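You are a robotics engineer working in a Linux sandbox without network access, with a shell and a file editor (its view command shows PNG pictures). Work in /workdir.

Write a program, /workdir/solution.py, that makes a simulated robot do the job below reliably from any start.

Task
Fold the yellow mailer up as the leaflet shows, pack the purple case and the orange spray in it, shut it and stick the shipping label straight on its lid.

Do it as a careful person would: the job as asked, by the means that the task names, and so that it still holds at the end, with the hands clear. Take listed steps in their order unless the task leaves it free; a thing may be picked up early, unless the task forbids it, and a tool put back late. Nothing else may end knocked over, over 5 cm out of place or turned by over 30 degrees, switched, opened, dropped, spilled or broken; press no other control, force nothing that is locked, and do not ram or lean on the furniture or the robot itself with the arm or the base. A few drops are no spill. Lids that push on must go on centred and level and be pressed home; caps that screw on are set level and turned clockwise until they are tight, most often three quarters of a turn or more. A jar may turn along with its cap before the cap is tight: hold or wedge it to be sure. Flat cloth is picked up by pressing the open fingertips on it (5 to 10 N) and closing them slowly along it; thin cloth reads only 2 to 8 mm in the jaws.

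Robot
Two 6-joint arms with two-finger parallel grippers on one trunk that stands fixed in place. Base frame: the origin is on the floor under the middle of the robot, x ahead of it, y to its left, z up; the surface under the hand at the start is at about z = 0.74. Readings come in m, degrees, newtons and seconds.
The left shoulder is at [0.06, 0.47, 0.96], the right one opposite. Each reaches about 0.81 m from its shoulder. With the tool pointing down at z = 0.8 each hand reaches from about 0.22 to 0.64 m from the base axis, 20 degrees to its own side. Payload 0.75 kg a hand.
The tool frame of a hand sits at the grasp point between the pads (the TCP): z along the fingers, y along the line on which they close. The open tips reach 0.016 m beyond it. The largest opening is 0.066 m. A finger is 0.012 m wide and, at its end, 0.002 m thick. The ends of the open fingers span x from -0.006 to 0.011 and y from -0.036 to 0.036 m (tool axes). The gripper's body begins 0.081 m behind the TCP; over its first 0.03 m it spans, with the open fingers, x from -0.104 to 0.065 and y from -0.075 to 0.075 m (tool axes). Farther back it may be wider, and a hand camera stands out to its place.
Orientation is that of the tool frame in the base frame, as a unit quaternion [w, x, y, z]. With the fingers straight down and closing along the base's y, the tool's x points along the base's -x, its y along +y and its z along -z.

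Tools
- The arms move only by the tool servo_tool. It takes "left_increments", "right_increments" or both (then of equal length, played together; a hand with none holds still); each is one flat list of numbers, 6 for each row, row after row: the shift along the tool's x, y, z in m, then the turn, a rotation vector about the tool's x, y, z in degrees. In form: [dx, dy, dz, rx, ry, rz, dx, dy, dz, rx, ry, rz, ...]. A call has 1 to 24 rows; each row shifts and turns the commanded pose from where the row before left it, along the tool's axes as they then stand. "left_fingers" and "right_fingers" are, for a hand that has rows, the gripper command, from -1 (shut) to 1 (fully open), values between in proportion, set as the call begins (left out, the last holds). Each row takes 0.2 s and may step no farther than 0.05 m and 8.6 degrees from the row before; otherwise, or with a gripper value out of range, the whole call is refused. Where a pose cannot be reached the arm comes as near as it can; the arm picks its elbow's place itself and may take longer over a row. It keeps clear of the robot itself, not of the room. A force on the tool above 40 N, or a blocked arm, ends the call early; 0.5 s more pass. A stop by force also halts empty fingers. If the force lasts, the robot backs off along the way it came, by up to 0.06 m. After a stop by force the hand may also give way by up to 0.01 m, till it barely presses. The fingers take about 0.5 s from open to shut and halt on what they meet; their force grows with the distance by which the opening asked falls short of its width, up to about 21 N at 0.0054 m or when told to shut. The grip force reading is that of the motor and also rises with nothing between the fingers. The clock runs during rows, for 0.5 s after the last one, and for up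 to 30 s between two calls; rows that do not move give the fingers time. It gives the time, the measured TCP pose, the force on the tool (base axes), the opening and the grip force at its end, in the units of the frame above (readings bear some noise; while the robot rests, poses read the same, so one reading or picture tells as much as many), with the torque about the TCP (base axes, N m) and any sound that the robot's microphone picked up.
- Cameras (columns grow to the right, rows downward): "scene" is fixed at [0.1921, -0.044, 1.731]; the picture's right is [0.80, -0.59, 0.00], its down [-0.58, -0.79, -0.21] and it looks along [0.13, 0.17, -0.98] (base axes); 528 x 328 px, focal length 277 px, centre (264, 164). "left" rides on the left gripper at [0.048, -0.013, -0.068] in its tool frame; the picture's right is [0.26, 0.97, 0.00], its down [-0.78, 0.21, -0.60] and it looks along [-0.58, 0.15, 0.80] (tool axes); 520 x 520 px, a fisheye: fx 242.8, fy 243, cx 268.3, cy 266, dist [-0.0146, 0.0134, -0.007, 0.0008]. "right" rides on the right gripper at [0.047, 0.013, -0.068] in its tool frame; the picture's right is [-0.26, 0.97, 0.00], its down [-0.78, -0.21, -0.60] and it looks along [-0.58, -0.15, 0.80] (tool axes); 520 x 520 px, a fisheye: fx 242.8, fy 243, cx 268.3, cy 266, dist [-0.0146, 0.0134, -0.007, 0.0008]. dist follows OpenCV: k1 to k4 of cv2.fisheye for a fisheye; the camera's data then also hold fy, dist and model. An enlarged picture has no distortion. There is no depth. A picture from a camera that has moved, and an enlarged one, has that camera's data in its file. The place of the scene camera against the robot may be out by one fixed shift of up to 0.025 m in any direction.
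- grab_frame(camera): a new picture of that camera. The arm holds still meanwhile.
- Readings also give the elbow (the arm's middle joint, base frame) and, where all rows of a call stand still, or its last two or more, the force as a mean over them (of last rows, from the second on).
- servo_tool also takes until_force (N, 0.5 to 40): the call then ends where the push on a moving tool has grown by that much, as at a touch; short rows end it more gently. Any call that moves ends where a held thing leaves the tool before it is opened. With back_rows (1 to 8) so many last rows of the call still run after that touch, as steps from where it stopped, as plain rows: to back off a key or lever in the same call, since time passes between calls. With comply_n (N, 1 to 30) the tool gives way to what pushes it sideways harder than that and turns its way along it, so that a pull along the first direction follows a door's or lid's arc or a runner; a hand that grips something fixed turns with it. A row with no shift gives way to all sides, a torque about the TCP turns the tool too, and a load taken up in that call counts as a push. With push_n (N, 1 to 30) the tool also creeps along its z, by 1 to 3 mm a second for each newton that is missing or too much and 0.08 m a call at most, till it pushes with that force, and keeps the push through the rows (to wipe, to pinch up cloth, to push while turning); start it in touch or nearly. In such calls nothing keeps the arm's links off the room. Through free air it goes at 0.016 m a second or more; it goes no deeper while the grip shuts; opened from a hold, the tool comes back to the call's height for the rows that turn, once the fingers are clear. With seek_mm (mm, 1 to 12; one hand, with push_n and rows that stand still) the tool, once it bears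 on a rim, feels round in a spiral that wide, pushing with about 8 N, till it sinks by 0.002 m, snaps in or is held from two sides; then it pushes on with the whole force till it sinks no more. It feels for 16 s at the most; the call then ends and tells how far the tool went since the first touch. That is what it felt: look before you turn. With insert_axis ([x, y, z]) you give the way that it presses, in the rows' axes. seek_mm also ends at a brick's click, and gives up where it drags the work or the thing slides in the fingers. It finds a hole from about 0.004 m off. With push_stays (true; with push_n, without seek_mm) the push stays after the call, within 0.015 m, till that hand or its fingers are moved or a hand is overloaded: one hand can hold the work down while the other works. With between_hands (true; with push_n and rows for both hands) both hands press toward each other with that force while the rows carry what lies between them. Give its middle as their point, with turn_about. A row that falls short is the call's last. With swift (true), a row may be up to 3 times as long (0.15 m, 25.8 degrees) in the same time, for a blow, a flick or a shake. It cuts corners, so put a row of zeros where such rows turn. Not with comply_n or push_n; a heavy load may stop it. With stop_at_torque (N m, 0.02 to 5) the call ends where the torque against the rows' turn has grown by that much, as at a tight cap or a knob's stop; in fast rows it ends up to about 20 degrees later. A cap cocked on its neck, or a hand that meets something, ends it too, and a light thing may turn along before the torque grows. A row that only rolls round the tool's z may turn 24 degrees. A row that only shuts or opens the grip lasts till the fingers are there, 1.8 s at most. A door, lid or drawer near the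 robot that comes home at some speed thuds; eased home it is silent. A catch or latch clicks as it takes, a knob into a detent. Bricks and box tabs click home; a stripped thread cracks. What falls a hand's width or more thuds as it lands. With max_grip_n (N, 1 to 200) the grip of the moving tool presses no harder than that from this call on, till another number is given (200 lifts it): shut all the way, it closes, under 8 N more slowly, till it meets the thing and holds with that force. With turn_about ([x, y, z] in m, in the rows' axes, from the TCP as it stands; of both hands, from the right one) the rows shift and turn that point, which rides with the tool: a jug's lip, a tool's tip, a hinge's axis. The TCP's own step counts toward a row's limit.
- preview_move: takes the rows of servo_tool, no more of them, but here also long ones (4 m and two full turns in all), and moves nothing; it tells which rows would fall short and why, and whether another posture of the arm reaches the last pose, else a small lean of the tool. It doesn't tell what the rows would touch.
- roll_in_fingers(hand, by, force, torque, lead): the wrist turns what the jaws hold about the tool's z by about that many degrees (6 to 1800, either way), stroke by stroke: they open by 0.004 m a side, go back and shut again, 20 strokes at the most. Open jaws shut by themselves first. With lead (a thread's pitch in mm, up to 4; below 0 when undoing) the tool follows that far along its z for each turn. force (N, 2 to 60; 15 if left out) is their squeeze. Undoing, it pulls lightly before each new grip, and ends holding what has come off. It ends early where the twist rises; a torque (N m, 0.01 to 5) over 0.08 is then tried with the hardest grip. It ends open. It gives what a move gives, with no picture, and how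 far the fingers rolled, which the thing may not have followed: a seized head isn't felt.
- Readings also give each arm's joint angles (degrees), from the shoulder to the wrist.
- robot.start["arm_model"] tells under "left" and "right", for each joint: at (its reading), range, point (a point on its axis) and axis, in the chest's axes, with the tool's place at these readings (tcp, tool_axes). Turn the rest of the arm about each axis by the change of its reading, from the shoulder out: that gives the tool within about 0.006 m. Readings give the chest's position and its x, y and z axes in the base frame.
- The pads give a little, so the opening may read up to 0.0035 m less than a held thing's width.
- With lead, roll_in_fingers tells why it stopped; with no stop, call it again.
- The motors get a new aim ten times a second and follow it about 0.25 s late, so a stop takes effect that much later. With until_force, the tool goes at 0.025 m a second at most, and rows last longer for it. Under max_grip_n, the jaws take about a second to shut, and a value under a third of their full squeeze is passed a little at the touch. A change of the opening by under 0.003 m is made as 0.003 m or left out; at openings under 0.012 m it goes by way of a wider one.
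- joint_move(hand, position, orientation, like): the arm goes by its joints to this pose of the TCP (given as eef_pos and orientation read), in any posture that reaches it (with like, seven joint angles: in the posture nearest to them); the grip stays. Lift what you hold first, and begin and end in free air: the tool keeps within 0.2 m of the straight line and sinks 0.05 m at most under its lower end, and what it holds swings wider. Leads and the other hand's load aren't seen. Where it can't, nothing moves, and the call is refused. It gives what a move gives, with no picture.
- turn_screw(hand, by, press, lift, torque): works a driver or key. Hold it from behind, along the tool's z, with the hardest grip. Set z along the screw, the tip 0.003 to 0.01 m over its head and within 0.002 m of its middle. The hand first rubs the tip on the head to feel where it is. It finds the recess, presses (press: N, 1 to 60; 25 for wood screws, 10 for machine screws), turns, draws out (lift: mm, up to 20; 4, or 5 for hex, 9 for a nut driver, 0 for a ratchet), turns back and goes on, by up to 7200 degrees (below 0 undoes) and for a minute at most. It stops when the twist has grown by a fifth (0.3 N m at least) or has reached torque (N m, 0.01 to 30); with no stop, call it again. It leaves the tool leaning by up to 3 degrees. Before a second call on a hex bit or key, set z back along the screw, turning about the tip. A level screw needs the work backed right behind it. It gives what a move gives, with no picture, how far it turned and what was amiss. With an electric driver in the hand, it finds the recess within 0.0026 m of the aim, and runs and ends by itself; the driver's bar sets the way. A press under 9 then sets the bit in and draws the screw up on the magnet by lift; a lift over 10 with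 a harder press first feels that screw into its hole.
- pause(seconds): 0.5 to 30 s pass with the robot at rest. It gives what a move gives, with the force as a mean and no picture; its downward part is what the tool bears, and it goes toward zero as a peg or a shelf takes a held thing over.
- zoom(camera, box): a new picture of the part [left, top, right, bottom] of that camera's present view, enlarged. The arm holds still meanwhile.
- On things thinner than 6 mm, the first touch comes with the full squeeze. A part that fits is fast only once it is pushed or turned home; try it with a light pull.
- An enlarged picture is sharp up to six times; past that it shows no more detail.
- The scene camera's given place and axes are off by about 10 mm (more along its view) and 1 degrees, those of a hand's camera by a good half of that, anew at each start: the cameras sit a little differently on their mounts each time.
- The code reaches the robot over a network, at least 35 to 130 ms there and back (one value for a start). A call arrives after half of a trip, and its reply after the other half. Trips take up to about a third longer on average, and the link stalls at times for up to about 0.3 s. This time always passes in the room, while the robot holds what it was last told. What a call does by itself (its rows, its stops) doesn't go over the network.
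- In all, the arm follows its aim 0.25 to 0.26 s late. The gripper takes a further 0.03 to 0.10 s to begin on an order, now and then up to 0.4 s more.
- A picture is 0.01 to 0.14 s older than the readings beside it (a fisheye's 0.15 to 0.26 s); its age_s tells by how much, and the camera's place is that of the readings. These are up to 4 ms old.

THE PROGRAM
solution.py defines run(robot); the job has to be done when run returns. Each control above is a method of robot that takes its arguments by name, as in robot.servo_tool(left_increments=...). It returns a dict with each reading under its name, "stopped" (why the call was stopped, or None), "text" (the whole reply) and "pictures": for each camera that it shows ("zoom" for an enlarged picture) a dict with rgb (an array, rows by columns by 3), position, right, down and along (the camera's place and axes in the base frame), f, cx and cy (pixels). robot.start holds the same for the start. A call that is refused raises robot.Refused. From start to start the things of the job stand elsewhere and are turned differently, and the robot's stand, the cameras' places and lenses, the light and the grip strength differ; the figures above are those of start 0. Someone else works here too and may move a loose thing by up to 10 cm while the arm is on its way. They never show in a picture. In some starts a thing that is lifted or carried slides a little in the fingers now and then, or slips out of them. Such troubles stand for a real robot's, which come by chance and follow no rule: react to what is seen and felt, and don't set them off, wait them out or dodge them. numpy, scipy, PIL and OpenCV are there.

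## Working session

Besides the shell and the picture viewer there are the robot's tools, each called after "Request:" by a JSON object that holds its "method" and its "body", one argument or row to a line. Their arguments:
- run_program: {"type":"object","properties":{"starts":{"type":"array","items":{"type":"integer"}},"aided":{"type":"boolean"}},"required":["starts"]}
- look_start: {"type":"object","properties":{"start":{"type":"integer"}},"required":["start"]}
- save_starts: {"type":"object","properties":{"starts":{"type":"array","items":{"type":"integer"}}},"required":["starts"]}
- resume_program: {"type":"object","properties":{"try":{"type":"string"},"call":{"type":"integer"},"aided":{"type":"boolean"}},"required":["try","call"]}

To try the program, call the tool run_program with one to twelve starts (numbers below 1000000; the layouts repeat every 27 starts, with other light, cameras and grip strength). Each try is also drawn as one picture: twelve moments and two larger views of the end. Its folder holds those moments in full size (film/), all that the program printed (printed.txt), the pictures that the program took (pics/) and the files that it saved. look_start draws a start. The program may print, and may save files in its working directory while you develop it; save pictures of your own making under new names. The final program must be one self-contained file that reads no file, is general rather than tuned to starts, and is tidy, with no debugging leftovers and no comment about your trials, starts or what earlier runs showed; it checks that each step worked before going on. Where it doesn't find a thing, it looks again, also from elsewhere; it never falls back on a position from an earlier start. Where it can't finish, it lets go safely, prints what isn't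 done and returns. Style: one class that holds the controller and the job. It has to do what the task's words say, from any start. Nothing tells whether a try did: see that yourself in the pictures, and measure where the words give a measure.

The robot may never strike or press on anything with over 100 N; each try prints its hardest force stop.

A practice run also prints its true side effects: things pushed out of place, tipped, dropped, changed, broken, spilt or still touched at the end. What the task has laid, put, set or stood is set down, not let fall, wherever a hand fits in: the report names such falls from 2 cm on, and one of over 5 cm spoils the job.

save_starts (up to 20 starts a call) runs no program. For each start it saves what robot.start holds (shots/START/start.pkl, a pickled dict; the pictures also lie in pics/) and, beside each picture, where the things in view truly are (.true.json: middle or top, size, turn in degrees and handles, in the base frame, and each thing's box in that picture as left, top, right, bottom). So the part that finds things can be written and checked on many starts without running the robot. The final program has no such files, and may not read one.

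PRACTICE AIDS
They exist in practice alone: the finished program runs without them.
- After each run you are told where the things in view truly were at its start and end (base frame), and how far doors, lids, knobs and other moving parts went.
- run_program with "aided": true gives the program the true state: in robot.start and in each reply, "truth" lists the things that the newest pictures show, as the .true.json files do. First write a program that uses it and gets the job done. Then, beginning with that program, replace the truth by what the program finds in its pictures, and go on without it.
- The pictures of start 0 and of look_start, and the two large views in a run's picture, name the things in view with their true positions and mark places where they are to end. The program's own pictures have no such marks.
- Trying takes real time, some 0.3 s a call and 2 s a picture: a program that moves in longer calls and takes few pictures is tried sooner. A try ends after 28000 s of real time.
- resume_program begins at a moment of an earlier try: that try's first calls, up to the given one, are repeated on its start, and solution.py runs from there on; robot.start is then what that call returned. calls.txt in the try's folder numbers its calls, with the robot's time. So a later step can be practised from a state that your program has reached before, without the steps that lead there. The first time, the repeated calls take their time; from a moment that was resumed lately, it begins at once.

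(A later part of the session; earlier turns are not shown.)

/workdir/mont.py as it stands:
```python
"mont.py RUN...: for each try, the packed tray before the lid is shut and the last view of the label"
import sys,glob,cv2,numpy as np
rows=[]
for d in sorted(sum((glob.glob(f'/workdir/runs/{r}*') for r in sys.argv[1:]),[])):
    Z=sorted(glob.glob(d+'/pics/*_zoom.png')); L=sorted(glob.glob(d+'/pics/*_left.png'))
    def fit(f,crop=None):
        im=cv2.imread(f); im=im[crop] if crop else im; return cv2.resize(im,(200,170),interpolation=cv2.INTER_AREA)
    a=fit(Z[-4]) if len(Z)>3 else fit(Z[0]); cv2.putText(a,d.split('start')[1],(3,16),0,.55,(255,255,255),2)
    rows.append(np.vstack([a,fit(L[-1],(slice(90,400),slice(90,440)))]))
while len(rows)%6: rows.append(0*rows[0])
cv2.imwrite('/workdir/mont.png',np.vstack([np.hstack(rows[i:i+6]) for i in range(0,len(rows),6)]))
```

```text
truly, parts that move: yellow mailer right outer wall turns from 90 (shut) to 0 (open) degrees: 0 at the start, -0.1 to 90.5 on the way, 89.6 at the end; yellow mailer right wall top turns from 90 (shut) to 0 (open) degrees: -0 at the start, -0 to 99.7 on the way, 81.1 at the end; yellow mailer right inner wall turns from 90 (shut) to 0 (open) degrees: -0 at the start, -0 to 110 on the way, 98.1 at the end; yellow mailer right back ear turns from 90 (shut) to 0 (open) degrees: 0 at the start, -25.8 to 142.8 on the way, 89.5 at the end; yellow mailer right front ear turns from 90 (shut) to 0 (open) degrees: -0 at the start, -70.9 to 142.4 on the way, 89.5 at the end; yellow mailer back wall turns from 90 (shut) to 0 (open) degrees: -0 at the start, -0 to 147 on the way, 90.8 at the end; yellow mailer front wall turns from 90 (shut) to 0 (open) degrees: 0 at the start, 0 to 160.4 on the way, 89.4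 at the end; yellow mailer right lid wing turns from 90 (shut) to 0 (open) degrees: 0 at the start, -2.2 to 161 on the way, 89.1 at the end
The mailer is folded, packed, shut and labelled.

start 5453: the program ran to its end; ended at 997 s after 532 calls; force stops 0; side effects: none; picture: runs/118_start5453/film.png
truly, at the start (base frame, m): yellow mailer middle [0.3, 0.076, 0.749], turned -90.0 degrees; purple case middle [0.375, 0.376, 0.759], turned -166.0 degrees; yellow mailer inside top [0.304, 0.076, 0.751], turned -90.0 degrees; orange spray middle [0.539, 0.348, 0.765], turned -96.0 degrees; shipping label middle [0.41, -0.236, 0.823], turned -90.0 degrees; yellow mailer right back ear middle [0.389, -0.035, 0.749], turned to 0.0 degrees (shut 90.0, open 0.0); yellow mailer right outer wall middle [0.3, -0.044, 0.749], turned to 0.0 degrees (shut 90.0, open 0.0); yellow mailer right wall top middle [0.3, -0.079, 0.749], turned to -0.0 degrees (shut 90.0, open 0.0); yellow mailer back wall middle [0.391, 0.076, 0.749], turned to -0.0 degrees (shut 90.0, open 0.0); packing board middle [0.392, 0.076, 0.744], turned -90.0 degrees; yellow mailer right inner wall middle [0.3, -0.113, 0.749], turned to -0.0 degrees (shut 90.0, open 0.0); yellow mailer right lid wing middle [0.48, -0.024, 0.749], turned to 0.0 degrees (shut 90.0, open 0.0); yellow mailer right front ear middle [0.211, -0.035, 0.749], turned to -0.0 degrees (shut 90.0, open 0.0); yellow mailer lid middle [0.479, 0.076, 0.749], turned to 0.0 degrees (shut 90.0, open 0.0); yellow mailer front wall middle [0.21, 0.076, 0.749], turned to 0.0 degrees (shut 90.0, open 0.0); yellow mailer left inner wall middle [0.3, 0.265, 0.749], turned to -0.0 degrees (shut 90.0, open 0.0)
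truly, at the end (base frame, m): yellow mailer inside top [0.396, 0.091, 0.751], turned -90.0 degrees; shipping label middle [0.394, 0.071, 0.812], turned -90.0 degrees; yellow mailer right wall top middle [0.391, 0.006, 0.813], turned to 81.2 degrees (shut 90.0, open 0.0); yellow mailer left wall top middle [0.392, 0.177, 0.813], turned to 88.4 degrees (shut 90.0, open 0.0); yellow mailer right outer wall middle [0.391, 0.003, 0.781], turned to 89.6 degrees (shut 90.0, open 0.0); yellow mailer right lid wing middle [0.392, 0.017, 0.787], turned to 95.7 degrees (shut 90.0, open 0.0); yellow mailer right inner wall middle [0.391, 0.01, 0.783], turned to 98.1 degrees (shut 90.0, open 0.0); yellow mailer left outer wall middle [0.392, 0.18, 0.781], turned to 89.6 degrees (shut 90.0, open 0.0); yellow mailer left lid wing middle [0.393, 0.166, 0.787], turned to 95.4 degrees (shut 90.0, open 0.0); yellow mailer left inner wall middle [0.392, 0.173, 0.782], turned to 90.9 degrees (shut 90.0, open 0.0); yellow mailer lid middle [0.392, 0.091, 0.81], turned to 91.5 degrees (shut 90.0, open 0.0); yellow mailer front wall middle [0.332, 0.092, 0.781], turned to 89.4 degrees (shut 90.0, open 0.0); yellow mailer tuck flap middle [0.335, 0.092, 0.78], turned to 88.1 degrees (shut 90.0, open 0.0); packing board middle [0.393, 0.076, 0.744], turned -90.0 degrees; yellow mailer back wall middle [0.45, 0.091, 0.781], turned to 90.8 degrees (shut 90.0, open 0.0); label feeder middle [0.454, -0.236, 0.785], turned -90.0 degrees
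truly, parts that move: yellow mailer right back ear turns from 90 (shut) to 0 (open) degrees: 0 at the start, -20.6 to 144.1 on the way, 89.5 at the end; yellow mailer right outer wall turns from 90 (shut) to 0 (open) degrees: 0 at the start, -0.1 to 90.5 on the way, 89.6 at the end; yellow mailer right wall top turns from 90 (shut) to 0 (open) degrees: -0 at the start, -0 to 99.6 on the way, 81.2 at the end; yellow mailer back wall turns from 90 (shut) to 0 (open) degrees: -0 at the start, -0 to 145.1 on the way, 90.8 at the end; yellow mailer right inner wall turns from 90 (shut) to 0 (open) degrees: -0 at the start, -0.1 to 110.8 on the way, 98.1 at the end; yellow mailer right lid wing turns from 90 (shut) to 0 (open) degrees: 0 at the start, -2.5 to 161.6 on the way, 95.7 at the end; yellow mailer right front ear turns from 90 (shut) to 0 (open) degrees: -0 at the start, -68.5 to 139.8 on the way, 89.5 at the end; yellow mailer lid turns from 90 (shut) to 0 (open) degrees: 0 at the start, -55.1 to 91.5 on the way, 91.5 at the end
The mailer is folded, packed, shut and labelled.
```

```bash
cd /workdir && python3 mont.py 118 && python3 tools.py tmp/p5439.png 3 0.8 runs/117_start5439/pics/4[6-9]*_zoom.png runs/117_start5439/pics/5[0-3]*_zoom.png; cat src/5_pack.py
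```

```text
    # ------------------------------------------------------------------ packing

    @staticmethod
    def blob(mask):
        """The largest solid patch of a mask."""
        mask = cv2.morphologyEx(mask.astype(np.uint8), cv2.MORPH_OPEN, np.ones((5, 5), np.uint8))
        count, labels, stats, _ = cv2.connectedComponentsWithStats(mask)
        return labels == 1 + (stats[1:, cv2.CC_STAT_AREA].argmax() if count > 1 else 0)

    @staticmethod
    def rectangle(mask, grid):
        """Middle, direction of the long side, length and width of a patch, by lines through its sides."""
        contour = max(cv2.findContours(mask.astype(np.uint8), cv2.RETR_EXTERNAL, cv2.CHAIN_APPROX_NONE)[0], key=len)
        rim = grid[contour[:, 0, 1], contour[:, 0, 0], :2]
        middle, size, angle = cv2.minAreaRect(rim.astype(np.float32))
        direction, half = wrap(angle + 90 * (size[0] < size[1]), 180), np.sort(size)[::-1] / 2
        for _ in range(3):
            local, rise, spread = (rim - middle) @ rz(direction)[:2, :2], 0, 1
            for axis, sign in product((0, 1), (1, -1)):
                across, lengthwise = local[:, axis], local[:, 1 - axis]
                near = (sign * across > half[axis] - 5) & (abs(lengthwise) < half[1 - axis] - 7)
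                if near.sum() > 10:
                    near &= abs(across - np.median(across[near])) < 2
                    centred = lengthwise[near] - lengthwise[near].mean()
                    rise, spread = rise + (2 * axis - 1) * centred @ across[near], spread + centred @ centred
            direction += bearing(rise, spread)
        return np.array(middle), direction, *(2 * half)

    def find_case(self, view, near, reach, base):
        """The case's middle and the direction of its long side, if it lies within reach of a point."""
        grid, pixels = self.plan_view(view, near, base + 13, reach)
        hue, saturation, value = (self.sample(channel, pixels) for channel in view["hsv"])
        patch = self.blob((hue > 245) & (hue < 315) & (saturation > .15) & (value > 60))
        if patch.sum() > 4000:
            middle, direction, length, width = self.rectangle(patch, grid)
            if 100 < length < 135 and 48 < width < 80:
                return middle, direction

    def find_spray(self, view, near, reach, base):
        """The spray's middle and the direction of its cap: the grey body lies next to the orange."""
        grid, pixels = self.plan_view(view, near, base + 17, reach)
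        hue, saturation, value = (self.sample(channel, pixels) for channel in view["hsv"])
        cap = grid[self.blob((hue > 8) & (hue < 33) & (saturation > .3) & (value > 110))][:, :2]
        if not 300 < len(cap) < 1800:
            return None
        directions, pose = np.arange(0, 360, 3), self.camera_pose(view)

        def colours(across):
            strip = np.array([(-behind, across, 0) for behind in range(28, 76, 4)])
            spots = np.array([strip @ rz(d).T for d in directions]) + [*cap.mean(0), base + 17]
            return np.stack([self.sample(view["rgb"][..., k].astype(float), self.project(view, pose, spots), 1)
                             for k in range(3)], -1)

        score = 0
        for across in (-1, 1):
            body, beside = colours(10 * across), colours(27 * across)
            grey = (np.ptp(body, axis=-1) < .25 * body.max(-1)) & (body.max(-1) > 80)
            score += np.sqrt((grey * np.minimum(np.linalg.norm(body - beside, axis=-1), 60)).mean(1))
        score = sum(np.roll(score, k) for k in range(-3, 4))
        direction = directions[score.argmax()]
        return cap.mean(0) - 32 * np.array([cos(direction), sin(direction)]), direction

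    def find_item(self, finder):
        """Look for an item from above the left of the mat, then from elsewhere."""
        for camera, spot, heading in LOOKOUTS:
            near = self.at(spot, LEVEL)[0]
            if camera == LEFT:
                self.travel(LEFT, self.at(spot, aim(heading, 85)), opening=66)
            view = self.photograph(camera, near + [[x, y, 0] for x in (-250, 250) for y in (-280, 280)])
            found = finder(view, near, 280, MAT)
            if found:
                return found
        raise RuntimeError("an item is nowhere to be seen")

    def above(self, middle, direction, height):
        """Left fingers straight down at a point, closing across a direction."""
        reach = bearing(middle[1] - 470, middle[0] - 60)
        axes = upright(reach + wrap(direction - reach, 180))
        return np.array([*middle, MAT + height]) - 3.5 * axes[:, 0], axes

    def inside(self, middle):
        return (abs(self.in_mailer([*middle, MAT])[:2]) < (45, 65)).all()

    def ring_aside(self, middle, direction, floor):
        """Whether the last view shows the lug of the spray's key ring beside its collar, not above or below it."""
        collar = middle + 24 * np.array([cos(direction), sin(direction)])
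        grid, pixels = self.plan_view(self.views[0], collar, MAT + floor + 17, 25)
        hue, saturation, value = (self.sample(channel, pixels) for channel in self.views[0]["hsv"])
        across = grid[(hue > 8) & (hue < 33) & (saturation > .4) & (value > 90)] @ rz(direction)[:, 1]
        return not len(across) or np.ptp(np.percentile(across, (.5, 99.5))) > 26

    def hover(self, finder, base=0):
        """Bring the left hand close above an item and look again; gives its middle, direction and height."""
        middle, direction = self.find_item(finder)
        floor = base * self.inside(middle)
        self.travel(LEFT, self.above(middle, direction, floor + 150), opening=66)
        for _ in range(6):
            self.move(LEFT, self.above(middle, direction, floor + 75), free=True)
            self.views = [self.photograph(LEFT)]
            found = finder(self.views[0], middle, 170, MAT + floor)
            if not found:
                return None
            if np.linalg.norm(found[0] - middle) < 6 and abs(wrap(found[1] - direction, 180)) < 10:
                return *found, floor
            middle, direction = found
            self.travel(LEFT, self.above(middle, direction, floor + 110))

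    def pick(self, place, width, depth):
        """Take the item under the left hand, unless a finger lands on it; gives whether it is in the fingers."""
        def above(height):
            return self.above(middle, direction, floor + height)

        middle, direction, floor = place
        for short, step in ((32, 25), (15, 5), (7, 5), (0, 5)):
            self.move(LEFT, above(depth + short), step=step, free=True)
            if self.lag(LEFT) > 6.5:
                break
        else:
            self.grip(LEFT, 0)
            self.grip(LEFT, 0)
        if self.holds_item(width):
            self.rest[LEFT] = above(depth)
        else:
            self.grip(LEFT, 66)
        self.move(LEFT, above(105), step=20, free=True)
        return self.holds_item(width)

    def holds_item(self, width):
        """Whether the left jaws still stand at an item's width; a lost item needs no setting down."""
        if abs(self.opening(LEFT) - width) > 5:
            self.rest.pop(LEFT, None)
        return abs(self.opening(LEFT) - width) <= 5

    def set_down(self, width, pose):
        """Lower the item in the left hand the last bit, let go of it and rise; gives whether it was still held."""
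        tip, axes = pose
        self.move(LEFT, (tip + [0, 0, 13], axes), step=20, free=True)
        held = self.holds_item(width)
        if held:
            self.rest[LEFT] = pose
            self.move(LEFT, pose, step=4)
            del self.rest[LEFT]
        self.grip(LEFT, min(66, width + 14))
        clear = tip - 45 * axes[:, 2]
        self.move(LEFT, (clear, axes), (np.r_[clear[:2], MAT + 130], axes), step=15, free=True)
        self.grip(LEFT, 66)
        return held

    def clear_room(self):
        """Move an item aside that lies where the left flap has to go."""
        items = (self.find_case, 55, 6), (self.find_spray, 34, 11)
        places = [self.find_item(finder) for finder, *_ in items]
        for number, (finder, width, depth) in enumerate(items):
            middle, direction = places[number]
            corner = middle - abs(rz(direction)[:2, :2]) @ [56, width / 2] - [0, self.place[1]]
            if corner[0] > 460 or corner[1] > 215:
                continue
            if not any(place and self.pick(place, width, depth) for place in map(self.hover, [finder] * 3)):
                raise RuntimeError("an item in the flap's way was not picked up")
            spot = max((self.blank + [x, 335] for x in (60, 140, 220)),
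                       key=lambda spot: np.linalg.norm(spot - places[1 - number][0]))
            self.travel(LEFT, self.above(spot, 0, 110))
            if not self.set_down(width, self.above(spot, 0, depth - 1)):
                raise RuntimeError("an item has slipped out of the fingers")
            places[number] = spot, 0
        self.park(LEFT)
        self.look()

    def roll_spray(self, place):
        """Tip the spray onto its next side: with the key ring up or down it is too tall for the lid."""
        if self.pick(place, 34, 20):
            self.travel(LEFT, self.at((0, 200, 105), upright(0)))
            self.set_down(34, self.at((0, 200, 24), upright(0, 0, -55)))

    def pack(self, finder, width, depth, base):
        """Set an item down in the middle of the mailer, on what lies `base` high there."""
        def over(height, shift):
            return self.at((shift[0] - 2, shift[1], height), upright(-90))

        self.look()
        for _ in range(6):
            place = self.hover(finder, base)
            if place and finder == self.find_spray and not self.ring_aside(*place):
                self.roll_spray(place)
                continue
            if not place or not self.pick(place, width, depth):
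                continue
            self.travel(LEFT, over(110, (0, 190)))
            if not self.holds_item(width):
                continue
            tip, axes = self.pose(LEFT)
            spot = tip + 3.5 * axes[:, 0]
            found = finder(self.photograph(LEFT), spot, 110, spot[2] - depth)
            slid = spot[1] - found[0][1] if found else 0
            shift = 0, np.clip(slid, -40, 40) * (abs(slid) > 10)
            self.move(LEFT, over(110, shift))
            if self.holds_item(width) and self.set_down(width, over(base + depth - 1, shift)):
                found = finder(self.photograph(LEFT), self.place, 110, MAT + base)
                if found and self.inside(found[0]):
                    return
        raise RuntimeError("an item did not get into the mailer")

    def pack_case(self):
        self.pack(self.find_case, 55, 6, 3)

    def pack_spray(self):
        self.pack(self.find_spray, 34, 11, 25)

    # ------------------------------------------------------------------ the lid

    def hold(self, side, dip):
        """Press two fingertips on the top of a side wall."""
        def spot(y, z):
            return self.at((-22, side * y, z), aim(-side * 90, dip), edge=7)

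        self.travel(side, spot(150, 140), opening=56)
        self.move(side, spot(85, 80), free=True)
        self.move(side, spot(85, 66), spot(91, 47), step=4)

    def unhold(self, side):
        axes = rz(-self.place[2]) @ self.aimed(side)[1]
        self.move(side, *[self.at((-22, side * y, z), axes, edge=7) for y, z in ((86, 70), (95, 90), (190, 150))])

    @staticmethod
    def on_lid(angle, up, inward, y):
        """A point so far along the lid and inward of it, the lid being raised by an angle in all."""
        return np.array([59 + up * cos(angle) - inward * sin(angle), y, 64.5 + up * sin(angle) + inward * cos(angle)])

    def lid_angle(self):
        return self.fold("back") + self.fold("lid")

    def fold_tuck(self):
        """Bend the tuck flap half way: its spring will keep the lid shut.

        A lid that hangs forward is first bent back, or it would give way when the flap is tucked in.
        """
        def pinch(lid, bend, y=53):
            point = self.on_lid(lid, 115 + 42 * cos(bend), 42 * sin(bend), y)
            return self.at(point, ry(-lid - bend) @ aim(-90, 0, 90))

        self.park(LEFT)
        self.look({name: self.fold(name) for name in ("lid", "tuck")})
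        lid, first = self.lid_angle(), self.fold("tuck")
        self.hold(RIGHT, 55)
        self.travel(LEFT, pinch(lid, first, 170), opening=44)
        self.move(LEFT, pinch(lid, first), free=True)
        self.grip(LEFT, 0)
        if not self.holds_card(LEFT):
            raise RuntimeError("the tuck flap is not in the fingers")
        if lid > 90:
            self.move(LEFT, *[pinch(angle, first) for angle in np.linspace(lid, 30, 14)])
            self.wait(4)
            lid = 65
        self.move(LEFT, *[pinch(lid, bend) for bend in np.linspace(first + 10, 112, 11)])
        self.move(LEFT, *[pinch(lid, bend) for bend in np.linspace(102, 58, 5)])
        self.grip(LEFT, 40)
        self.move(LEFT, pinch(lid, 58, 170))
        self.park(LEFT)
        self.unhold(RIGHT)
        self.look({"lid": lid - 90, "tuck": 55})
        if self.fold("tuck") < 40:
            raise RuntimeError("the tuck flap did not take its crease")

    def twist_wing(self, side):
        """Give a wing a first crease by twisting it in the slot of the jaws."""
        def slot(angle, out=6):
            dip = np.interp(angle, [0, 30, 60, 85, 105], [30, 40, 42, 30, 14])
            up = 62 + (out - 6) * sin(dip) / cos(dip)
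            point = self.on_lid(lid, up, out * sin(angle), side * (77 + out * cos(angle)))
            return self.at(point, ry(90 - lid) @ rz(side * angle) @ aim(-side * 90, dip))

        lid, first = self.lid_angle(), self.fold((side, "wing"))
        self.travel(side, slot(first, 80), opening=40)
        self.move(side, slot(first), free=True)
        self.grip(side, 6)
        self.move(side, *map(slot, np.linspace(first + 10, 105, 11)))
        self.wait(6)
        self.move(side, *map(slot, np.linspace(96, 60, 5)))
        self.grip(side, 24)
        self.move(side, slot(60, 70))

    def fold_wing(self, side):
        """Squeeze a wing against the lid between the jaws, so that it rests just past square."""
        def fork(inward, y):
            axes = ry(90 - lid) @ aim(-side * 90, np.interp(y, [60, 110], [20, 30]))
            return self.at(self.on_lid(lid, 68, inward, side * y), axes)

        wing, lid = (side, "wing"), self.lid_angle()
        self.hold(-side, 55 if side == LEFT else 45)
        if self.fold(wing) < 45:
            self.twist_wing(side)
        self.travel(side, fork(50, 150), opening=44)
        self.look({"lid": lid - 90, wing: max(56, self.fold(wing))})
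        if self.fold(wing) < 45:
            raise RuntimeError("the wing did not take its crease")
        lid = self.lid_angle()
        self.move(side, fork(10, 145), fork(10, 108), free=True)
        self.move(side, fork(12, 92), fork(14, 78), fork(14, 64), step=5)
        self.grip(side, 36)
        self.move(side, fork(14, 23), step=6)
        self.grip(side, 22)
        self.wait(8)
        squeezed = self.opening(side) < 28
        self.grip(side, 66)
        self.move(side, fork(30, 23), step=5)
        self.move(side, fork(30, 110), fork(30, 170))
        self.park(side)
        self.unhold(-side)
        self.look({"lid": lid - 90, wing: 95 if squeezed else 70, "tuck": self.fold("tuck")})
        if self.fold(wing) < FOLDED_IN:
            raise RuntimeError("the wing does not stay folded in")

    def fold_left_wing(self):
        if self.fold((LEFT, "wing")) < FOLDED_IN:
            self.fold_wing(LEFT)

    def fold_right_wing(self):
        if self.fold((RIGHT, "wing")) < FOLDED_IN:
            self.fold_wing(RIGHT)

    def fork_lid(self, lid, bend, y=-42):
        """Right fingertips on the lid and on the tuck flap: the pose, and where on the lid the upper one is."""
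        dip = np.interp(lid, [70, 140], [3, 40])
        fingers = ry(np.interp(lid, [70, 140], [70, -3])) @ [0, cos(dip), -sin(dip)]
        down, up, gaps = np.interp(bend, [55, 100], [25, 29]), 90, np.full(2, 1.5)
        normals = np.array([[sin(a), 0, -cos(a)] for a in (lid, lid + bend)])
        for _ in range(20):
            upper = self.on_lid(lid, up, -gaps[0], 0)
            lower = self.on_lid(lid, 115 + down * cos(bend) + gaps[1] * sin(bend),
                                down * sin(bend) - gaps[1] * cos(bend), 0)
            span = upper - lower
            span[1] = -(span @ fingers) / fingers[1]
            up -= FORK - np.linalg.norm(span)
            axes = along(fingers, -span)
            gaps = 1.5 + 5 * abs(normals @ axes[:, 0])
        return self.at((upper + lower) / 2 + [0, y, 0], axes), up, y + span[1] / 2

    def enter_tuck(self):
        """Lower the lid with one fingertip while the other bends the tuck flap in behind the front wall.

        The flap's spring pushes the hand back, so it is bent amply, and further if it lands on the wall.
        """
        def fork(lid, y=-42):
            return self.fork_lid(lid, np.interp(lid, [first, 130, 154, 162], [tuck, bend, bend, 114]), y)[0]

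        def lower(lids):
            nonlocal lowest
            lowest = lids[-1]
            self.move(RIGHT, *map(fork, lids), step=12, free=lowest < 160)
            return self.lag(RIGHT) < (18 if lowest < 160 else 7.5)

        first, tuck, bend, lowest = self.lid_angle(), self.fold("tuck"), 126, None
        self.hold(LEFT, 35)
        self.travel(RIGHT, fork(first - 14, -130), opening=FORK)
        self.move(RIGHT, fork(first - 14), step=12, free=True)
        if all(map(lower, np.array_split(np.linspace(first - 8, 135, 14), 2))):
            for bend in (126, 134, 142):
                if lower((139, 143, 147, 151)) and lower((154, 158, 162)):
                    self.unhold(LEFT)
                    return
        self.move(RIGHT, *map(fork, np.linspace(lowest - 15, first - 14, 12)))
        self.back_off(RIGHT, 90)
        raise RuntimeError("something is in the lid's way")

    def shut_lid(self):
        """Put wings and tuck flap inside the tray, and press the lid home."""
        def top(lid, width=64, rise=0):
            return self.at(self.on_lid(lid, up, -1.5, y) + [0, 0, rise], aim(90, 45), -width / 2, 8.5)

        _, up, y = self.fork_lid(162, 112)
        if self.lid_angle() < 160:
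            if self.lid_angle() > 90:
                self.fold_tuck()
            self.fold_left_wing()
            self.fold_right_wing()
            self.enter_tuck()
            self.move(RIGHT, top(164, FORK), step=6)
            self.move(RIGHT, top(165), opening=64, step=6)
        else:
            self.travel(RIGHT, top(160, rise=50), opening=64)
        self.move(RIGHT, top(170), top(175), top(180), top(180, rise=-6), step=5)
        self.wait(3)
        tip, axes = self.pose(RIGHT)
        home = (tip + axes @ [8.5, -32, 0])[2] < MAT + 65
        self.move(RIGHT, top(180, rise=100), step=12)
        self.park(RIGHT)
        self.look({"lid": 90, "tuck": 90})
        if not home or self.lid_angle() < 170:
            raise RuntimeError("the lid is not shut")

    # ------------------------------------------------------------------ the label

    def find_label(self, view, near, reach, height, slope=(0, 0)):
        """Middle and direction of a white patch of the label's size."""
        grid, pixels = self.plan_view(view, near, height, reach, slope)
        _, saturation, value = (self.sample(channel, pixels, 1) for channel in view["hsv"])
        white = ((saturation < .22) & (value > 125)).astype(np.uint8)
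        for operation, size in ((cv2.MORPH_CLOSE, 7), (cv2.MORPH_OPEN, 15)):
            white = cv2.morphologyEx(white, operation, np.ones((size, size), np.uint8))
        count, labels = cv2.connectedComponents(white)
        for number in range(1, count):
            if (labels == number).sum() > 2600:
                middle, direction, length, width = self.rectangle(labels == number, grid)
                if 72 < length < 88 and 43 < width < 57:
                    return middle, direction

    @staticmethod
    def label_jaws(dip):
        return along(aim(72, dip)[:, 2], [0, 0, 1])

    def locate_label(self):
        """Look for the label to the right of where the blank lay, then again from right above it."""
        def seen_from(spot):
            self.travel(RIGHT, (np.array([spot[0] - 40, spot[1] - 15, MAT + 200]), aim(20, 80)), opening=66)
            return self.find_label(self.photograph(RIGHT), spot, 170, FEEDER)

        for shift in ((0, 0), (0, 90), (-80, -40), (80, -40)):
            spot = self.blank + [110, -310] + shift
            found = seen_from(spot)
            if found and np.linalg.norm(found[0] - spot) > 30:
                found = seen_from(found[0])
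            if found:
                return found
        raise RuntimeError("the label was not found")

    def peel_label(self):
        """Pinch the label's free end and lift it off the feeder."""
        def corner(x, z, dip=12, short=0):
            axes = rz(direction) @ self.label_jaws(dip)
            return [*middle, FEEDER] + rz(direction) @ (PINCH + [x, 0, z]) - axes @ [3.5, 0, short], axes

        middle, direction = self.locate_label()
        self.travel(RIGHT, corner(0, 70, 25, 30), opening=30)
        self.move(RIGHT, corner(0, 0, 12, 45), free=True)
        self.move(RIGHT, corner(0, 0), step=12, free=True)
        self.grip(RIGHT, 0)
        self.move(RIGHT, corner(3, 12), corner(10, 35), corner(20, 70), step=5)
        self.rest[RIGHT] = self.at((-30, -26, 74), rz(-PEEL_TURN) @ self.label_jaws(20))

    def label_in_hand(self):
        """Hold the label over the lid: where on it the fingertips are, and how they are turned on it.

        A label that cannot be made out counts as held the way it was pinched: glued to a finger, it can
        only be laid, and the look at the lid afterwards tells whether it was there.
        """
        shown = self.label_jaws(12)
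        self.move(RIGHT, self.at((-30, -40, 150), shown), self.at((-30, -28, 115), shown), free=True)
        tip, axes = self.pose(RIGHT)
        spot = tip + 3.5 * axes[:, 0]
        for view in ((30, -40, 200), (10, 30, 220)):
            self.travel(LEFT, self.at(view, aim(-45, 80)), opening=66)
            found = self.find_label(self.photograph(LEFT), spot, 100, spot[2], -axes[:2, 1] / axes[2, 1])
            if found:
                middle, direction = found
                twist = wrap(bearing(axes[1, 2], axes[0, 2]) - 72 - direction)
                return (spot - [*middle, spot[2]]) @ rz(direction), twist * (abs(twist) > 4)
        return PINCH, 0

    def lay_label(self):
        """Lay the label on the bare half of the lid, and hold it there while the jaws leave it.

        The hand steepens as it leaves, so that its body passes over the feeder.
        """
        at, tacker = self.at, aim(-90, 60)

        def laid(z, short=0, dip=20):
            axes = rz(twist - PEEL_TURN) @ self.label_jaws(dip)
            return at(grasp + [0, -18, 66 + z] - short * axes[:, 2], axes)

        self.peel_label()
        grasp, twist = self.label_in_hand()
        self.travel(LEFT, at((10, 110, 170), tacker), opening=30)
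        self.move(RIGHT, laid(30), free=True)
        self.move(RIGHT, laid(8), step=4, free=True)
        self.rest.pop(RIGHT)
        self.move(LEFT, at((15, 10, 110), tacker), at((15, -12, 76), tacker, edge=8), free=True)
        self.move(LEFT, at((15, -12, 58), tacker, edge=8), step=4)
        self.grip(RIGHT, 10)
        self.move(RIGHT, laid(9, 12, 32), laid(10, 36, 38), step=4, swivel=3)
        self.move(RIGHT, laid(40, 70, 38), laid(70, 130, 30))
        self.move(LEFT, at((15, -12, 80), tacker, edge=8))

    def label_on_lid(self):
        """Where the label lies in the mailer's frame and how it is turned, seen from above."""
        self.travel(LEFT, self.at((20, -20, 170), aim(-70, 80)), opening=66)
        self.look()
        found = self.find_label(self.views[1], self.place, 90, MAT + 66)
        return found and (self.in_mailer([*found[0], MAT]), wrap(found[1] - self.place[2], 180))

    def stick_label(self):
        """Lay the label on the lid, unless it lies there already, and press it on all over."""
        at, presser = self.at, upright(-90, 0, -10)
        found = self.label_on_lid()
        if not found:
            self.park(LEFT)
            self.lay_label()
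        middle = found[0] if found else (0, -20)
        for x, y in ((22, 17), (22, 0), (22, -17), (-22, -17), (-22, 0), (-22, 17)):
            above, pressed = (at((middle[0] + x, middle[1] + y, z), presser) for z in (76, 58))
            self.move(LEFT, above, opening=22)
            self.move(LEFT, pressed, pressed, above, step=6)
        self.back_off(LEFT, 60)
        found = self.label_on_lid()
        self.park(LEFT)
        if not found or abs(found[1]) > 6:
            raise RuntimeError("the label is not straight on the lid")

    # ------------------------------------------------------------------ the job

    def steps(self):
        return [self.calibrate, self.clear_room, self.crease_walls, self.square_up,
                self.raise_front, self.raise_back, self.lean_lid, self.fold_left_ears, self.crease_left_side,
                self.close_left_side, self.fold_right_ears, self.close_right_side, self.set_tray,
                self.pack_case, self.pack_spray, self.fold_tuck, self.fold_left_wing, self.fold_right_wing,
                self.shut_lid, self.stick_label]

    def let_go(self):
        """Set down what is carried and back out of the work; the hand that holds the mailer goes last."""
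        self.goal = {side: self.joints(side) for side in HANDS}
        for side in (self.busy, -self.busy):
            with suppress(RuntimeError):
                if side in self.rest:
                    tip, axes = self.rest.pop(side)
                    self.move(side, (np.r_[tip[:2], max(tip[2], self.aimed(side)[0][2])], axes))
                    self.move(side, (tip, axes), step=8)
                elif not self.holds_wall(side):
                    self.retrace(side)
            with suppress(RuntimeError):
                self.grip(side, min(66, self.opening(side) + 24))
            for distance, rise in ((60, 50), (20, 80), (0, 50)) if self.aimed(side)[0][2] < MAT + 150 else ():
                with suppress(RuntimeError):
                    self.back_off(side, distance, rise)
                    break
        for side in HANDS:
            with suppress(RuntimeError):
                self.park(side)

    def attempt(self, step):
        """Carry out a step; after a mishap, let go, look afresh and begin the step again."""
        for tries in range(3):
            try:
                if tries and self.blank is not None:
                    self.look({crease: self.fold(crease) for crease in CREASES}, others=(0, 45, 90))
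                step()
                return True
            except (RuntimeError, ValueError) as trouble:
                print(f"Trouble in '{step.__name__.replace('_', ' ')}': {trouble}.")
                self.let_go()
        return False

    def work(self):
        steps = self.steps()
        while steps and self.attempt(steps[0]):
            steps.pop(0)
        if steps:
            print("Not done:", ", ".join(step.__name__.replace("_", " ") for step in steps))
        else:
            print("The mailer is folded, packed, shut and labelled.")


def run(robot):
    MailerJob(robot).work()
```

View /workdir/mont.png

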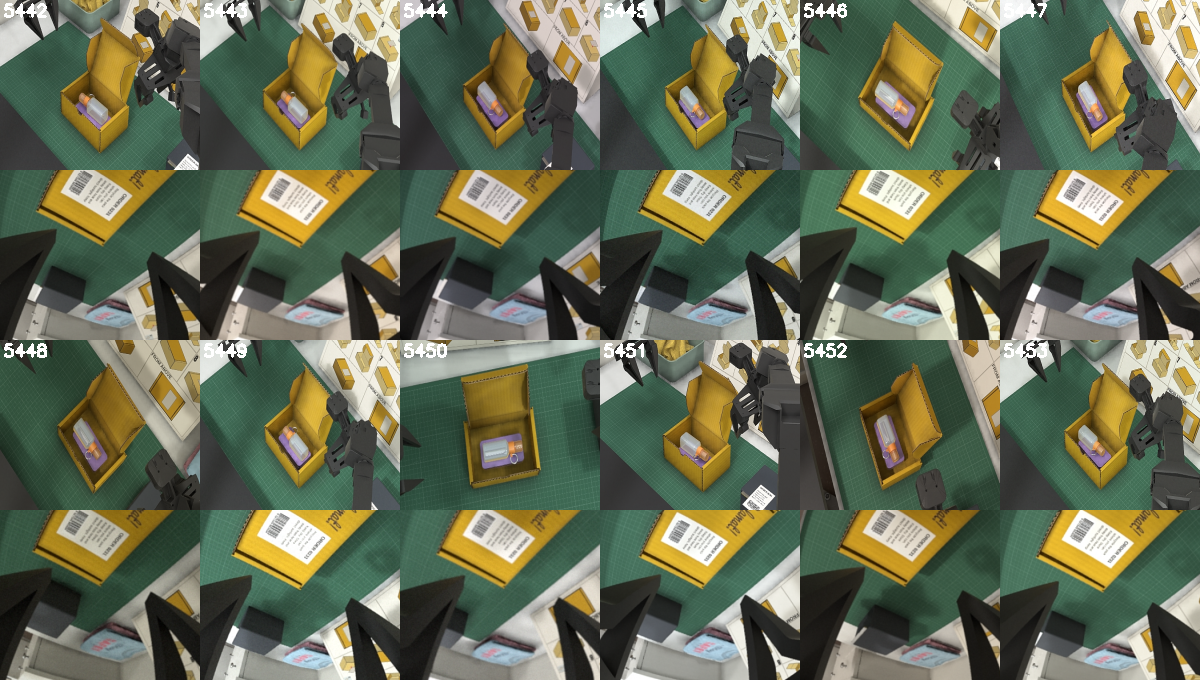

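View /workdir/tmp/p5439.png

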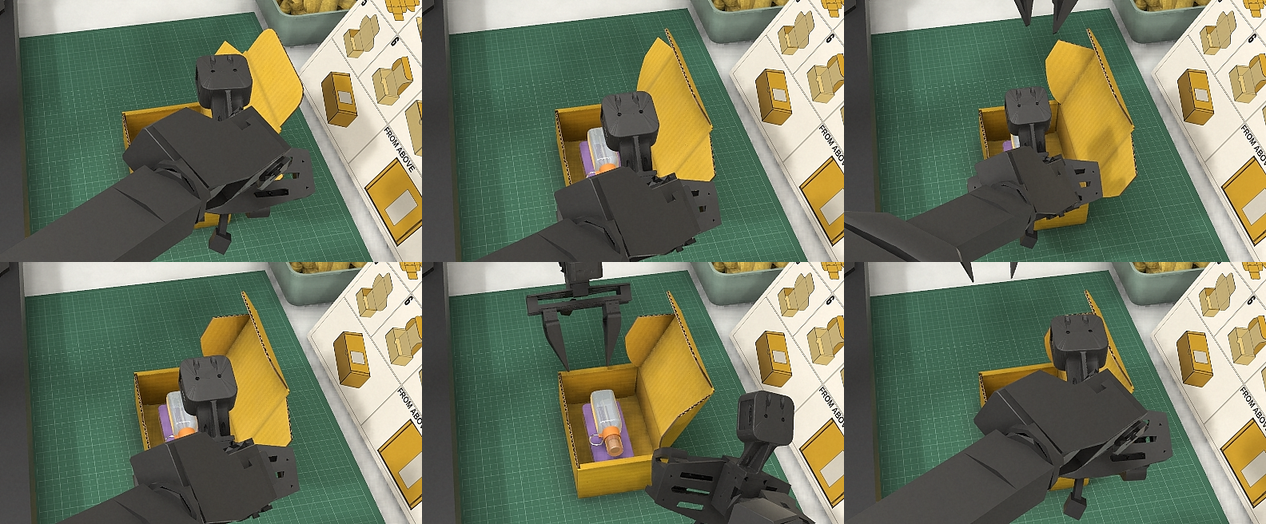

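Request:
{"method": "run_program", "body": {
  "starts": [5454,5455,5456]
}}

```text
start 5454: the program ran to its end; ended at 1031 s after 532 calls; force stops 0; side effects: none; picture: runs/119_start5454/film.png
truly, at the start (base frame, m): yellow mailer middle [0.3, 0.076, 0.749], turned -90.0 degrees; purple case middle [0.306, 0.376, 0.759], turned -174.0 degrees; yellow mailer inside top [0.304, 0.076, 0.751], turned -90.0 degrees; orange spray middle [0.539, 0.348, 0.765], turned -96.0 degrees; shipping label middle [0.41, -0.236, 0.823], turned -90.0 degrees; yellow mailer right back ear middle [0.389, -0.035, 0.749], turned to 0.0 degrees (shut 90.0, open 0.0); yellow mailer right outer wall middle [0.3, -0.044, 0.749], turned to 0.0 degrees (shut 90.0, open 0.0); yellow mailer back wall middle [0.391, 0.076, 0.749], turned to -0.0 degrees (shut 90.0, open 0.0); yellow mailer right wall top middle [0.3, -0.079, 0.749], turned to -0.0 degrees (shut 90.0, open 0.0); packing board middle [0.392, 0.076, 0.744], turned -90.0 degrees; yellow mailer right inner wall middle [0.3, -0.113, 0.749], turned to -0.0 degrees (shut 90.0, open 0.0); yellow mailer right lid wing middle [0.48, -0.024, 0.749], turned to 0.0 degrees (shut 90.0, open 0.0); yellow mailer right front ear middle [0.211, -0.035, 0.749], turned to -0.0 degrees (shut 90.0, open 0.0); yellow mailer lid middle [0.479, 0.076, 0.749], turned to 0.0 degrees (shut 90.0, open 0.0); yellow mailer front wall middle [0.21, 0.076, 0.749], turned to 0.0 degrees (shut 90.0, open 0.0); yellow mailer left back ear middle [0.389, 0.187, 0.749], turned to 0.0 degrees (shut 90.0, open 0.0)
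truly, at the end (base frame, m): yellow mailer inside top [0.402, 0.087, 0.751], turned -90.0 degrees; shipping label middle [0.4, 0.067, 0.812], turned -89.0 degrees; yellow mailer right wall top middle [0.399, 0.001, 0.813], turned to 80.7 degrees (shut 90.0, open 0.0); yellow mailer left wall top middle [0.397, 0.172, 0.813], turned to 85.1 degrees (shut 90.0, open 0.0); yellow mailer right outer wall middle [0.399, -0.002, 0.781], turned to 89.6 degrees (shut 90.0, open 0.0); yellow mailer right lid wing middle [0.399, 0.012, 0.787], turned to 95.7 degrees (shut 90.0, open 0.0); yellow mailer right inner wall middle [0.398, 0.005, 0.783], turned to 98.6 degrees (shut 90.0, open 0.0); yellow mailer left outer wall middle [0.397, 0.175, 0.781], turned to 89.6 degrees (shut 90.0, open 0.0); yellow mailer left lid wing middle [0.398, 0.162, 0.787], turned to 92.7 degrees (shut 90.0, open 0.0); yellow mailer left inner wall middle [0.397, 0.168, 0.782], turned to 94.2 degrees (shut 90.0, open 0.0); yellow mailer left front ear middle [0.364, 0.171, 0.78], turned to 89.5 degrees (shut 90.0, open 0.0); yellow mailer lid middle [0.399, 0.087, 0.81], turned to 91.5 degrees (shut 90.0, open 0.0); yellow mailer front wall middle [0.339, 0.086, 0.781], turned to 89.4 degrees (shut 90.0, open 0.0); yellow mailer tuck flap middle [0.342, 0.086, 0.78], turned to 88.1 degrees (shut 90.0, open 0.0); packing board middle [0.394, 0.076, 0.744], turned -90.0 degrees; yellow mailer back wall middle [0.456, 0.087, 0.781], turned to 90.8 degrees (shut 90.0, open 0.0)
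truly, parts that move: yellow mailer right back ear turns from 90 (shut) to 0 (open) degrees: 0 at the start, -21 to 156.1 on the way, 89.5 at the end; yellow mailer right outer wall turns from 90 (shut) to 0 (open) degrees: 0 at the start, -0.1 to 90.5 on the way, 89.6 at the end; yellow mailer back wall turns from 90 (shut) to 0 (open) degrees: -0 at the start, -0 to 145.3 on the way, 90.8 at the end; yellow mailer right wall top turns from 90 (shut) to 0 (open) degrees: -0 at the start, -0 to 99.5 on the way, 80.7 at the end; yellow mailer right inner wall turns from 90 (shut) to 0 (open) degrees: -0 at the start, -0 to 109.6 on the way, 98.6 at the end; yellow mailer right lid wing turns from 90 (shut) to 0 (open) degrees: 0 at the start, -1.5 to 162 on the way, 95.7 at the end; yellow mailer right front ear turns from 90 (shut) to 0 (open) degrees: -0 at the start, -62.1 to 138 on the way, 89.5 at the end; yellow mailer lid turns from 90 (shut) to 0 (open) degrees: 0 at the start, -53.7 to 91.5 on the way, 91.5 at the end
The mailer is folded, packed, shut and labelled.

start 5455: the program ran to its end; ended at 980 s after 541 calls; force stops 0; side effects: none; picture: runs/119_start5455/film.png
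truly, at the start (base frame, m): yellow mailer middle [0.3, 0.076, 0.749], turned -90.0 degrees; purple case middle [0.345, 0.369, 0.759], turned 180.0 degrees; yellow mailer inside top [0.304, 0.076, 0.751], turned -90.0 degrees; orange spray middle [0.531, 0.421, 0.765], turned 62.0 degrees; shipping label middle [0.41, -0.236, 0.823], turned -90.0 degrees; yellow mailer right back ear middle [0.389, -0.035, 0.749], turned to 0.0 degrees (shut 90.0, open 0.0); yellow mailer right outer wall middle [0.3, -0.044, 0.749], turned to 0.0 degrees (shut 90.0, open 0.0); yellow mailer back wall middle [0.391, 0.076, 0.749], turned to -0.0 degrees (shut 90.0, open 0.0); packing board middle [0.392, 0.076, 0.744], turned -90.0 degrees; yellow mailer right wall top middle [0.3, -0.079, 0.749], turned to -0.0 degrees (shut 90.0, open 0.0); yellow mailer right inner wall middle [0.3, -0.113, 0.749], turned to -0.0 degrees (shut 90.0, open 0.0); yellow mailer right lid wing middle [0.48, -0.024, 0.749], turned to 0.0 degrees (shut 90.0, open 0.0); yellow mailer lid middle [0.479, 0.076, 0.749], turned to 0.0 degrees (shut 90.0, open 0.0); yellow mailer right front ear middle [0.211, -0.035, 0.749], turned to -0.0 degrees (shut 90.0, open 0.0); yellow mailer front wall middle [0.21, 0.076, 0.749], turned to 0.0 degrees (shut 90.0, open 0.0); yellow mailer left back ear middle [0.389, 0.187, 0.749], turned to 0.0 degrees (shut 90.0, open 0.0)
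truly, at the end (base frame, m): yellow mailer inside top [0.398, 0.085, 0.751], turned -91.0 degrees; shipping label middle [0.397, 0.065, 0.812], turned -91.0 degrees; yellow mailer right wall top middle [0.393, 0.0, 0.813], turned to 90.2 degrees (shut 90.0, open 0.0); yellow mailer left wall top middle [0.396, 0.17, 0.813], turned to 87.3 degrees (shut 90.0, open 0.0); yellow mailer right lid wing middle [0.394, 0.009, 0.787], turned to 93.0 degrees (shut 90.0, open 0.0); yellow mailer right outer wall middle [0.393, -0.003, 0.781], turned to 89.6 degrees (shut 90.0, open 0.0); yellow mailer right inner wall middle [0.393, 0.004, 0.781], turned to 89.1 degrees (shut 90.0, open 0.0); yellow mailer left outer wall middle [0.396, 0.174, 0.781], turned to 89.6 degrees (shut 90.0, open 0.0); yellow mailer left lid wing middle [0.397, 0.16, 0.787], turned to 94.8 degrees (shut 90.0, open 0.0); yellow mailer left inner wall middle [0.396, 0.167, 0.782], turned to 92.1 degrees (shut 90.0, open 0.0); yellow mailer lid middle [0.395, 0.085, 0.81], turned to 91.5 degrees (shut 90.0, open 0.0); yellow mailer front wall middle [0.335, 0.086, 0.781], turned to 89.5 degrees (shut 90.0, open 0.0); yellow mailer tuck flap middle [0.338, 0.086, 0.78], turned to 88.1 degrees (shut 90.0, open 0.0); yellow mailer back wall middle [0.453, 0.084, 0.781], turned to 90.8 degrees (shut 90.0, open 0.0); packing board middle [0.394, 0.076, 0.744], turned -90.0 degrees; label feeder middle [0.455, -0.236, 0.785], turned -90.0 degrees
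truly, parts that move: yellow mailer right back ear turns from 90 (shut) to 0 (open) degrees: 0 at the start, -22.5 to 145.5 on the way, 89.5 at the end; yellow mailer right outer wall turns from 90 (shut) to 0 (open) degrees: 0 at the start, -0.1 to 90.5 on the way, 89.6 at the end; yellow mailer back wall turns from 90 (shut) to 0 (open) degrees: -0 at the start, -0 to 145.9 on the way, 90.8 at the end; yellow mailer right wall top turns from 90 (shut) to 0 (open) degrees: -0 at the start, -0 to 99.7 on the way, 90.2 at the end; yellow mailer right inner wall turns from 90 (shut) to 0 (open) degrees: -0 at the start, -0 to 109.6 on the way, 89.1 at the end; yellow mailer right lid wing turns from 90 (shut) to 0 (open) degrees: 0 at the start, -4.3 to 158.4 on the way, 93 at the end; yellow mailer lid turns from 90 (shut) to 0 (open) degrees: 0 at the start, -54.9 to 91.5 on the way, 91.5 at the end; yellow mailer right front ear turns from 90 (shut) to 0 (open) degrees: -0 at the start, -66.4 to 143.5 on the way, 89.5 at the end
The mailer is folded, packed, shut and labelled.

start 5456: the program ran to its end; ended at 1009 s after 536 calls; force stops 0; side effects: none; picture: runs/119_start5456/film.png
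truly, at the start (base frame, m): yellow mailer middle [0.3, 0.076, 0.749], turned -90.0 degrees; purple case middle [0.307, 0.372, 0.759], turned -17.0 degrees; yellow mailer inside top [0.304, 0.076, 0.751], turned -90.0 degrees; orange spray middle [0.541, 0.451, 0.765], turned -10.0 degrees; shipping label middle [0.41, -0.236, 0.823], turned -90.0 degrees; yellow mailer right outer wall middle [0.3, -0.044, 0.749], turned to 0.0 degrees (shut 90.0, open 0.0); yellow mailer right wall top middle [0.3, -0.079, 0.749], turned to -0.0 degrees (shut 90.0, open 0.0); yellow mailer right front ear middle [0.211, -0.035, 0.749], turned to -0.0 degrees (shut 90.0, open 0.0); yellow mailer right inner wall middle [0.3, -0.113, 0.749], turned to -0.0 degrees (shut 90.0, open 0.0); yellow mailer right back ear middle [0.389, -0.035, 0.749], turned to 0.0 degrees (shut 90.0, open 0.0); yellow mailer front wall middle [0.21, 0.076, 0.749], turned to 0.0 degrees (shut 90.0, open 0.0); yellow mailer back wall middle [0.391, 0.076, 0.749], turned to -0.0 degrees (shut 90.0, open 0.0); packing board middle [0.392, 0.076, 0.744], turned -90.0 degrees; yellow mailer right lid wing middle [0.48, -0.024, 0.749], turned to 0.0 degrees (shut 90.0, open 0.0); yellow mailer left outer wall middle [0.3, 0.196, 0.749], turned to 0.0 degrees (shut 90.0, open 0.0); yellow mailer lid middle [0.479, 0.076, 0.749], turned to 0.0 degrees (shut 90.0, open 0.0)
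truly, at the end (base frame, m): yellow mailer inside top [0.385, 0.089, 0.751], turned -90.0 degrees; shipping label middle [0.382, 0.069, 0.812], turned -90.0 degrees; yellow mailer right wall top middle [0.382, 0.004, 0.813], turned to 83.0 degrees (shut 90.0, open 0.0); yellow mailer left wall top middle [0.381, 0.174, 0.812], turned to 92.8 degrees (shut 90.0, open 0.0); yellow mailer right lid wing middle [0.383, 0.014, 0.787], turned to 95.2 degrees (shut 90.0, open 0.0); yellow mailer right outer wall middle [0.382, 0.0, 0.781], turned to 89.6 degrees (shut 90.0, open 0.0); yellow mailer right inner wall middle [0.382, 0.008, 0.782], turned to 96.3 degrees (shut 90.0, open 0.0); yellow mailer left outer wall middle [0.381, 0.177, 0.781], turned to 89.6 degrees (shut 90.0, open 0.0); yellow mailer left lid wing middle [0.382, 0.164, 0.787], turned to 94.6 degrees (shut 90.0, open 0.0); yellow mailer left inner wall middle [0.381, 0.17, 0.781], turned to 86.6 degrees (shut 90.0, open 0.0); yellow mailer lid middle [0.382, 0.089, 0.81], turned to 91.5 degrees (shut 90.0, open 0.0); yellow mailer front wall middle [0.322, 0.089, 0.781], turned to 89.4 degrees (shut 90.0, open 0.0); yellow mailer tuck flap middle [0.325, 0.089, 0.78], turned to 88.1 degrees (shut 90.0, open 0.0); yellow mailer back wall middle [0.44, 0.089, 0.781], turned to 90.8 degrees (shut 90.0, open 0.0); packing board middle [0.393, 0.076, 0.744], turned -90.0 degrees; label feeder middle [0.454, -0.236, 0.785], turned -90.0 degrees
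truly, parts that move: yellow mailer right outer wall turns from 90 (shut) to 0 (open) degrees: 0 at the start, -0.1 to 90.5 on the way, 89.6 at the end; yellow mailer right wall top turns from 90 (shut) to 0 (open) degrees: -0 at the start, -0 to 99.7 on the way, 83 at the end; yellow mailer right front ear turns from 90 (shut) to 0 (open) degrees: -0 at the start, -68 to 140.9 on the way, 89.5 at the end; yellow mailer right inner wall turns from 90 (shut) to 0 (open) degrees: -0 at the start, -0.1 to 110.4 on the way, 96.3 at the end; yellow mailer right back ear turns from 90 (shut) to 0 (open) degrees: 0 at the start, -24.6 to 142.9 on the way, 89.5 at the end; yellow mailer front wall turns from 90 (shut) to 0 (open) degrees: 0 at the start, 0 to 159.5 on the way, 89.4 at the end; yellow mailer back wall turns from 90 (shut) to 0 (open) degrees: -0 at the start, -0 to 146.6 on the way, 90.8 at the end; yellow mailer right lid wing turns from 90 (shut) to 0 (open) degrees: 0 at the start, -1.5 to 160.3 on the way, 95.2 at the end
The mailer is folded, packed, shut and labelled.
```

```bash
cd /workdir && python3 mont.py 119 && for d in runs/11[789]_*; do cmp -s $d/solution.py solution.py || echo DIFF $d; done; cat runs/11[789]_*/printed.txt | sort | uniq -c; sed -n '1,3p;360,366p' runs/118_start5448/calls.txt | cut -c1-220; grep -il "thud" runs/11[789]_*/calls.txt | wc -l; python3 - <<'E'
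import glob,os,re
for d in sorted(glob.glob('/workdir/runs/11[789]_*')):
    s=''.join(os.path.basename(f).split('_')[1][0] for f in sorted(glob.glob(d+'/pics/*.png'),key=lambda f:int(os.path.basename(f).split('_')[0])))
    print(d[-4:],[len(m) for m in re.findall(r'l{2,}',s.replace('zlr','|'))])
E
```

```text
     27 The mailer is folded, packed, shut and labelled.
1 0.8 s joint_move
2 2.9 s servo_tool
3 4.0 s pause
360 686.6 s grab_frame
361 687.1 s zoom
362 687.2 s grab_frame
363 687.4 s grab_frame
364 691.3 s servo_tool
365 691.4 s grab_frame
366 694.7 s servo_tool
0
5430 [8, 2, 4, 5, 2]
5431 [8, 2, 4, 4]
5432 [8, 2, 4, 6]
5433 [8, 2, 4, 4]
5434 [8, 2, 4, 4]
5435 [8, 2, 4, 4]
5436 [8, 2, 4, 4]
5437 [8, 2, 4, 4]
5438 [8, 2, 4, 6]
5439 [8, 2, 4, 4]
5440 [8, 2, 4, 4]
5441 [8, 2, 4, 4]
5442 [8, 2, 4, 4]
5443 [8, 2, 4, 4]
5444 [8, 2, 4, 4]
5445 [8, 2, 4, 4]
5446 [8, 2, 4, 4]
5447 [8, 2, 4, 4]
5448 [8, 2, 3, 3, 4]
5449 [8, 4, 4, 4]
5450 [8, 2, 4, 4]
5451 [8, 2, 4, 4]
5452 [8, 2, 4, 4]
5453 [8, 2, 4, 4]
5454 [8, 2, 4, 4]
5455 [8, 2, 4, 6]
5456 [8, 2, 4, 5]
```

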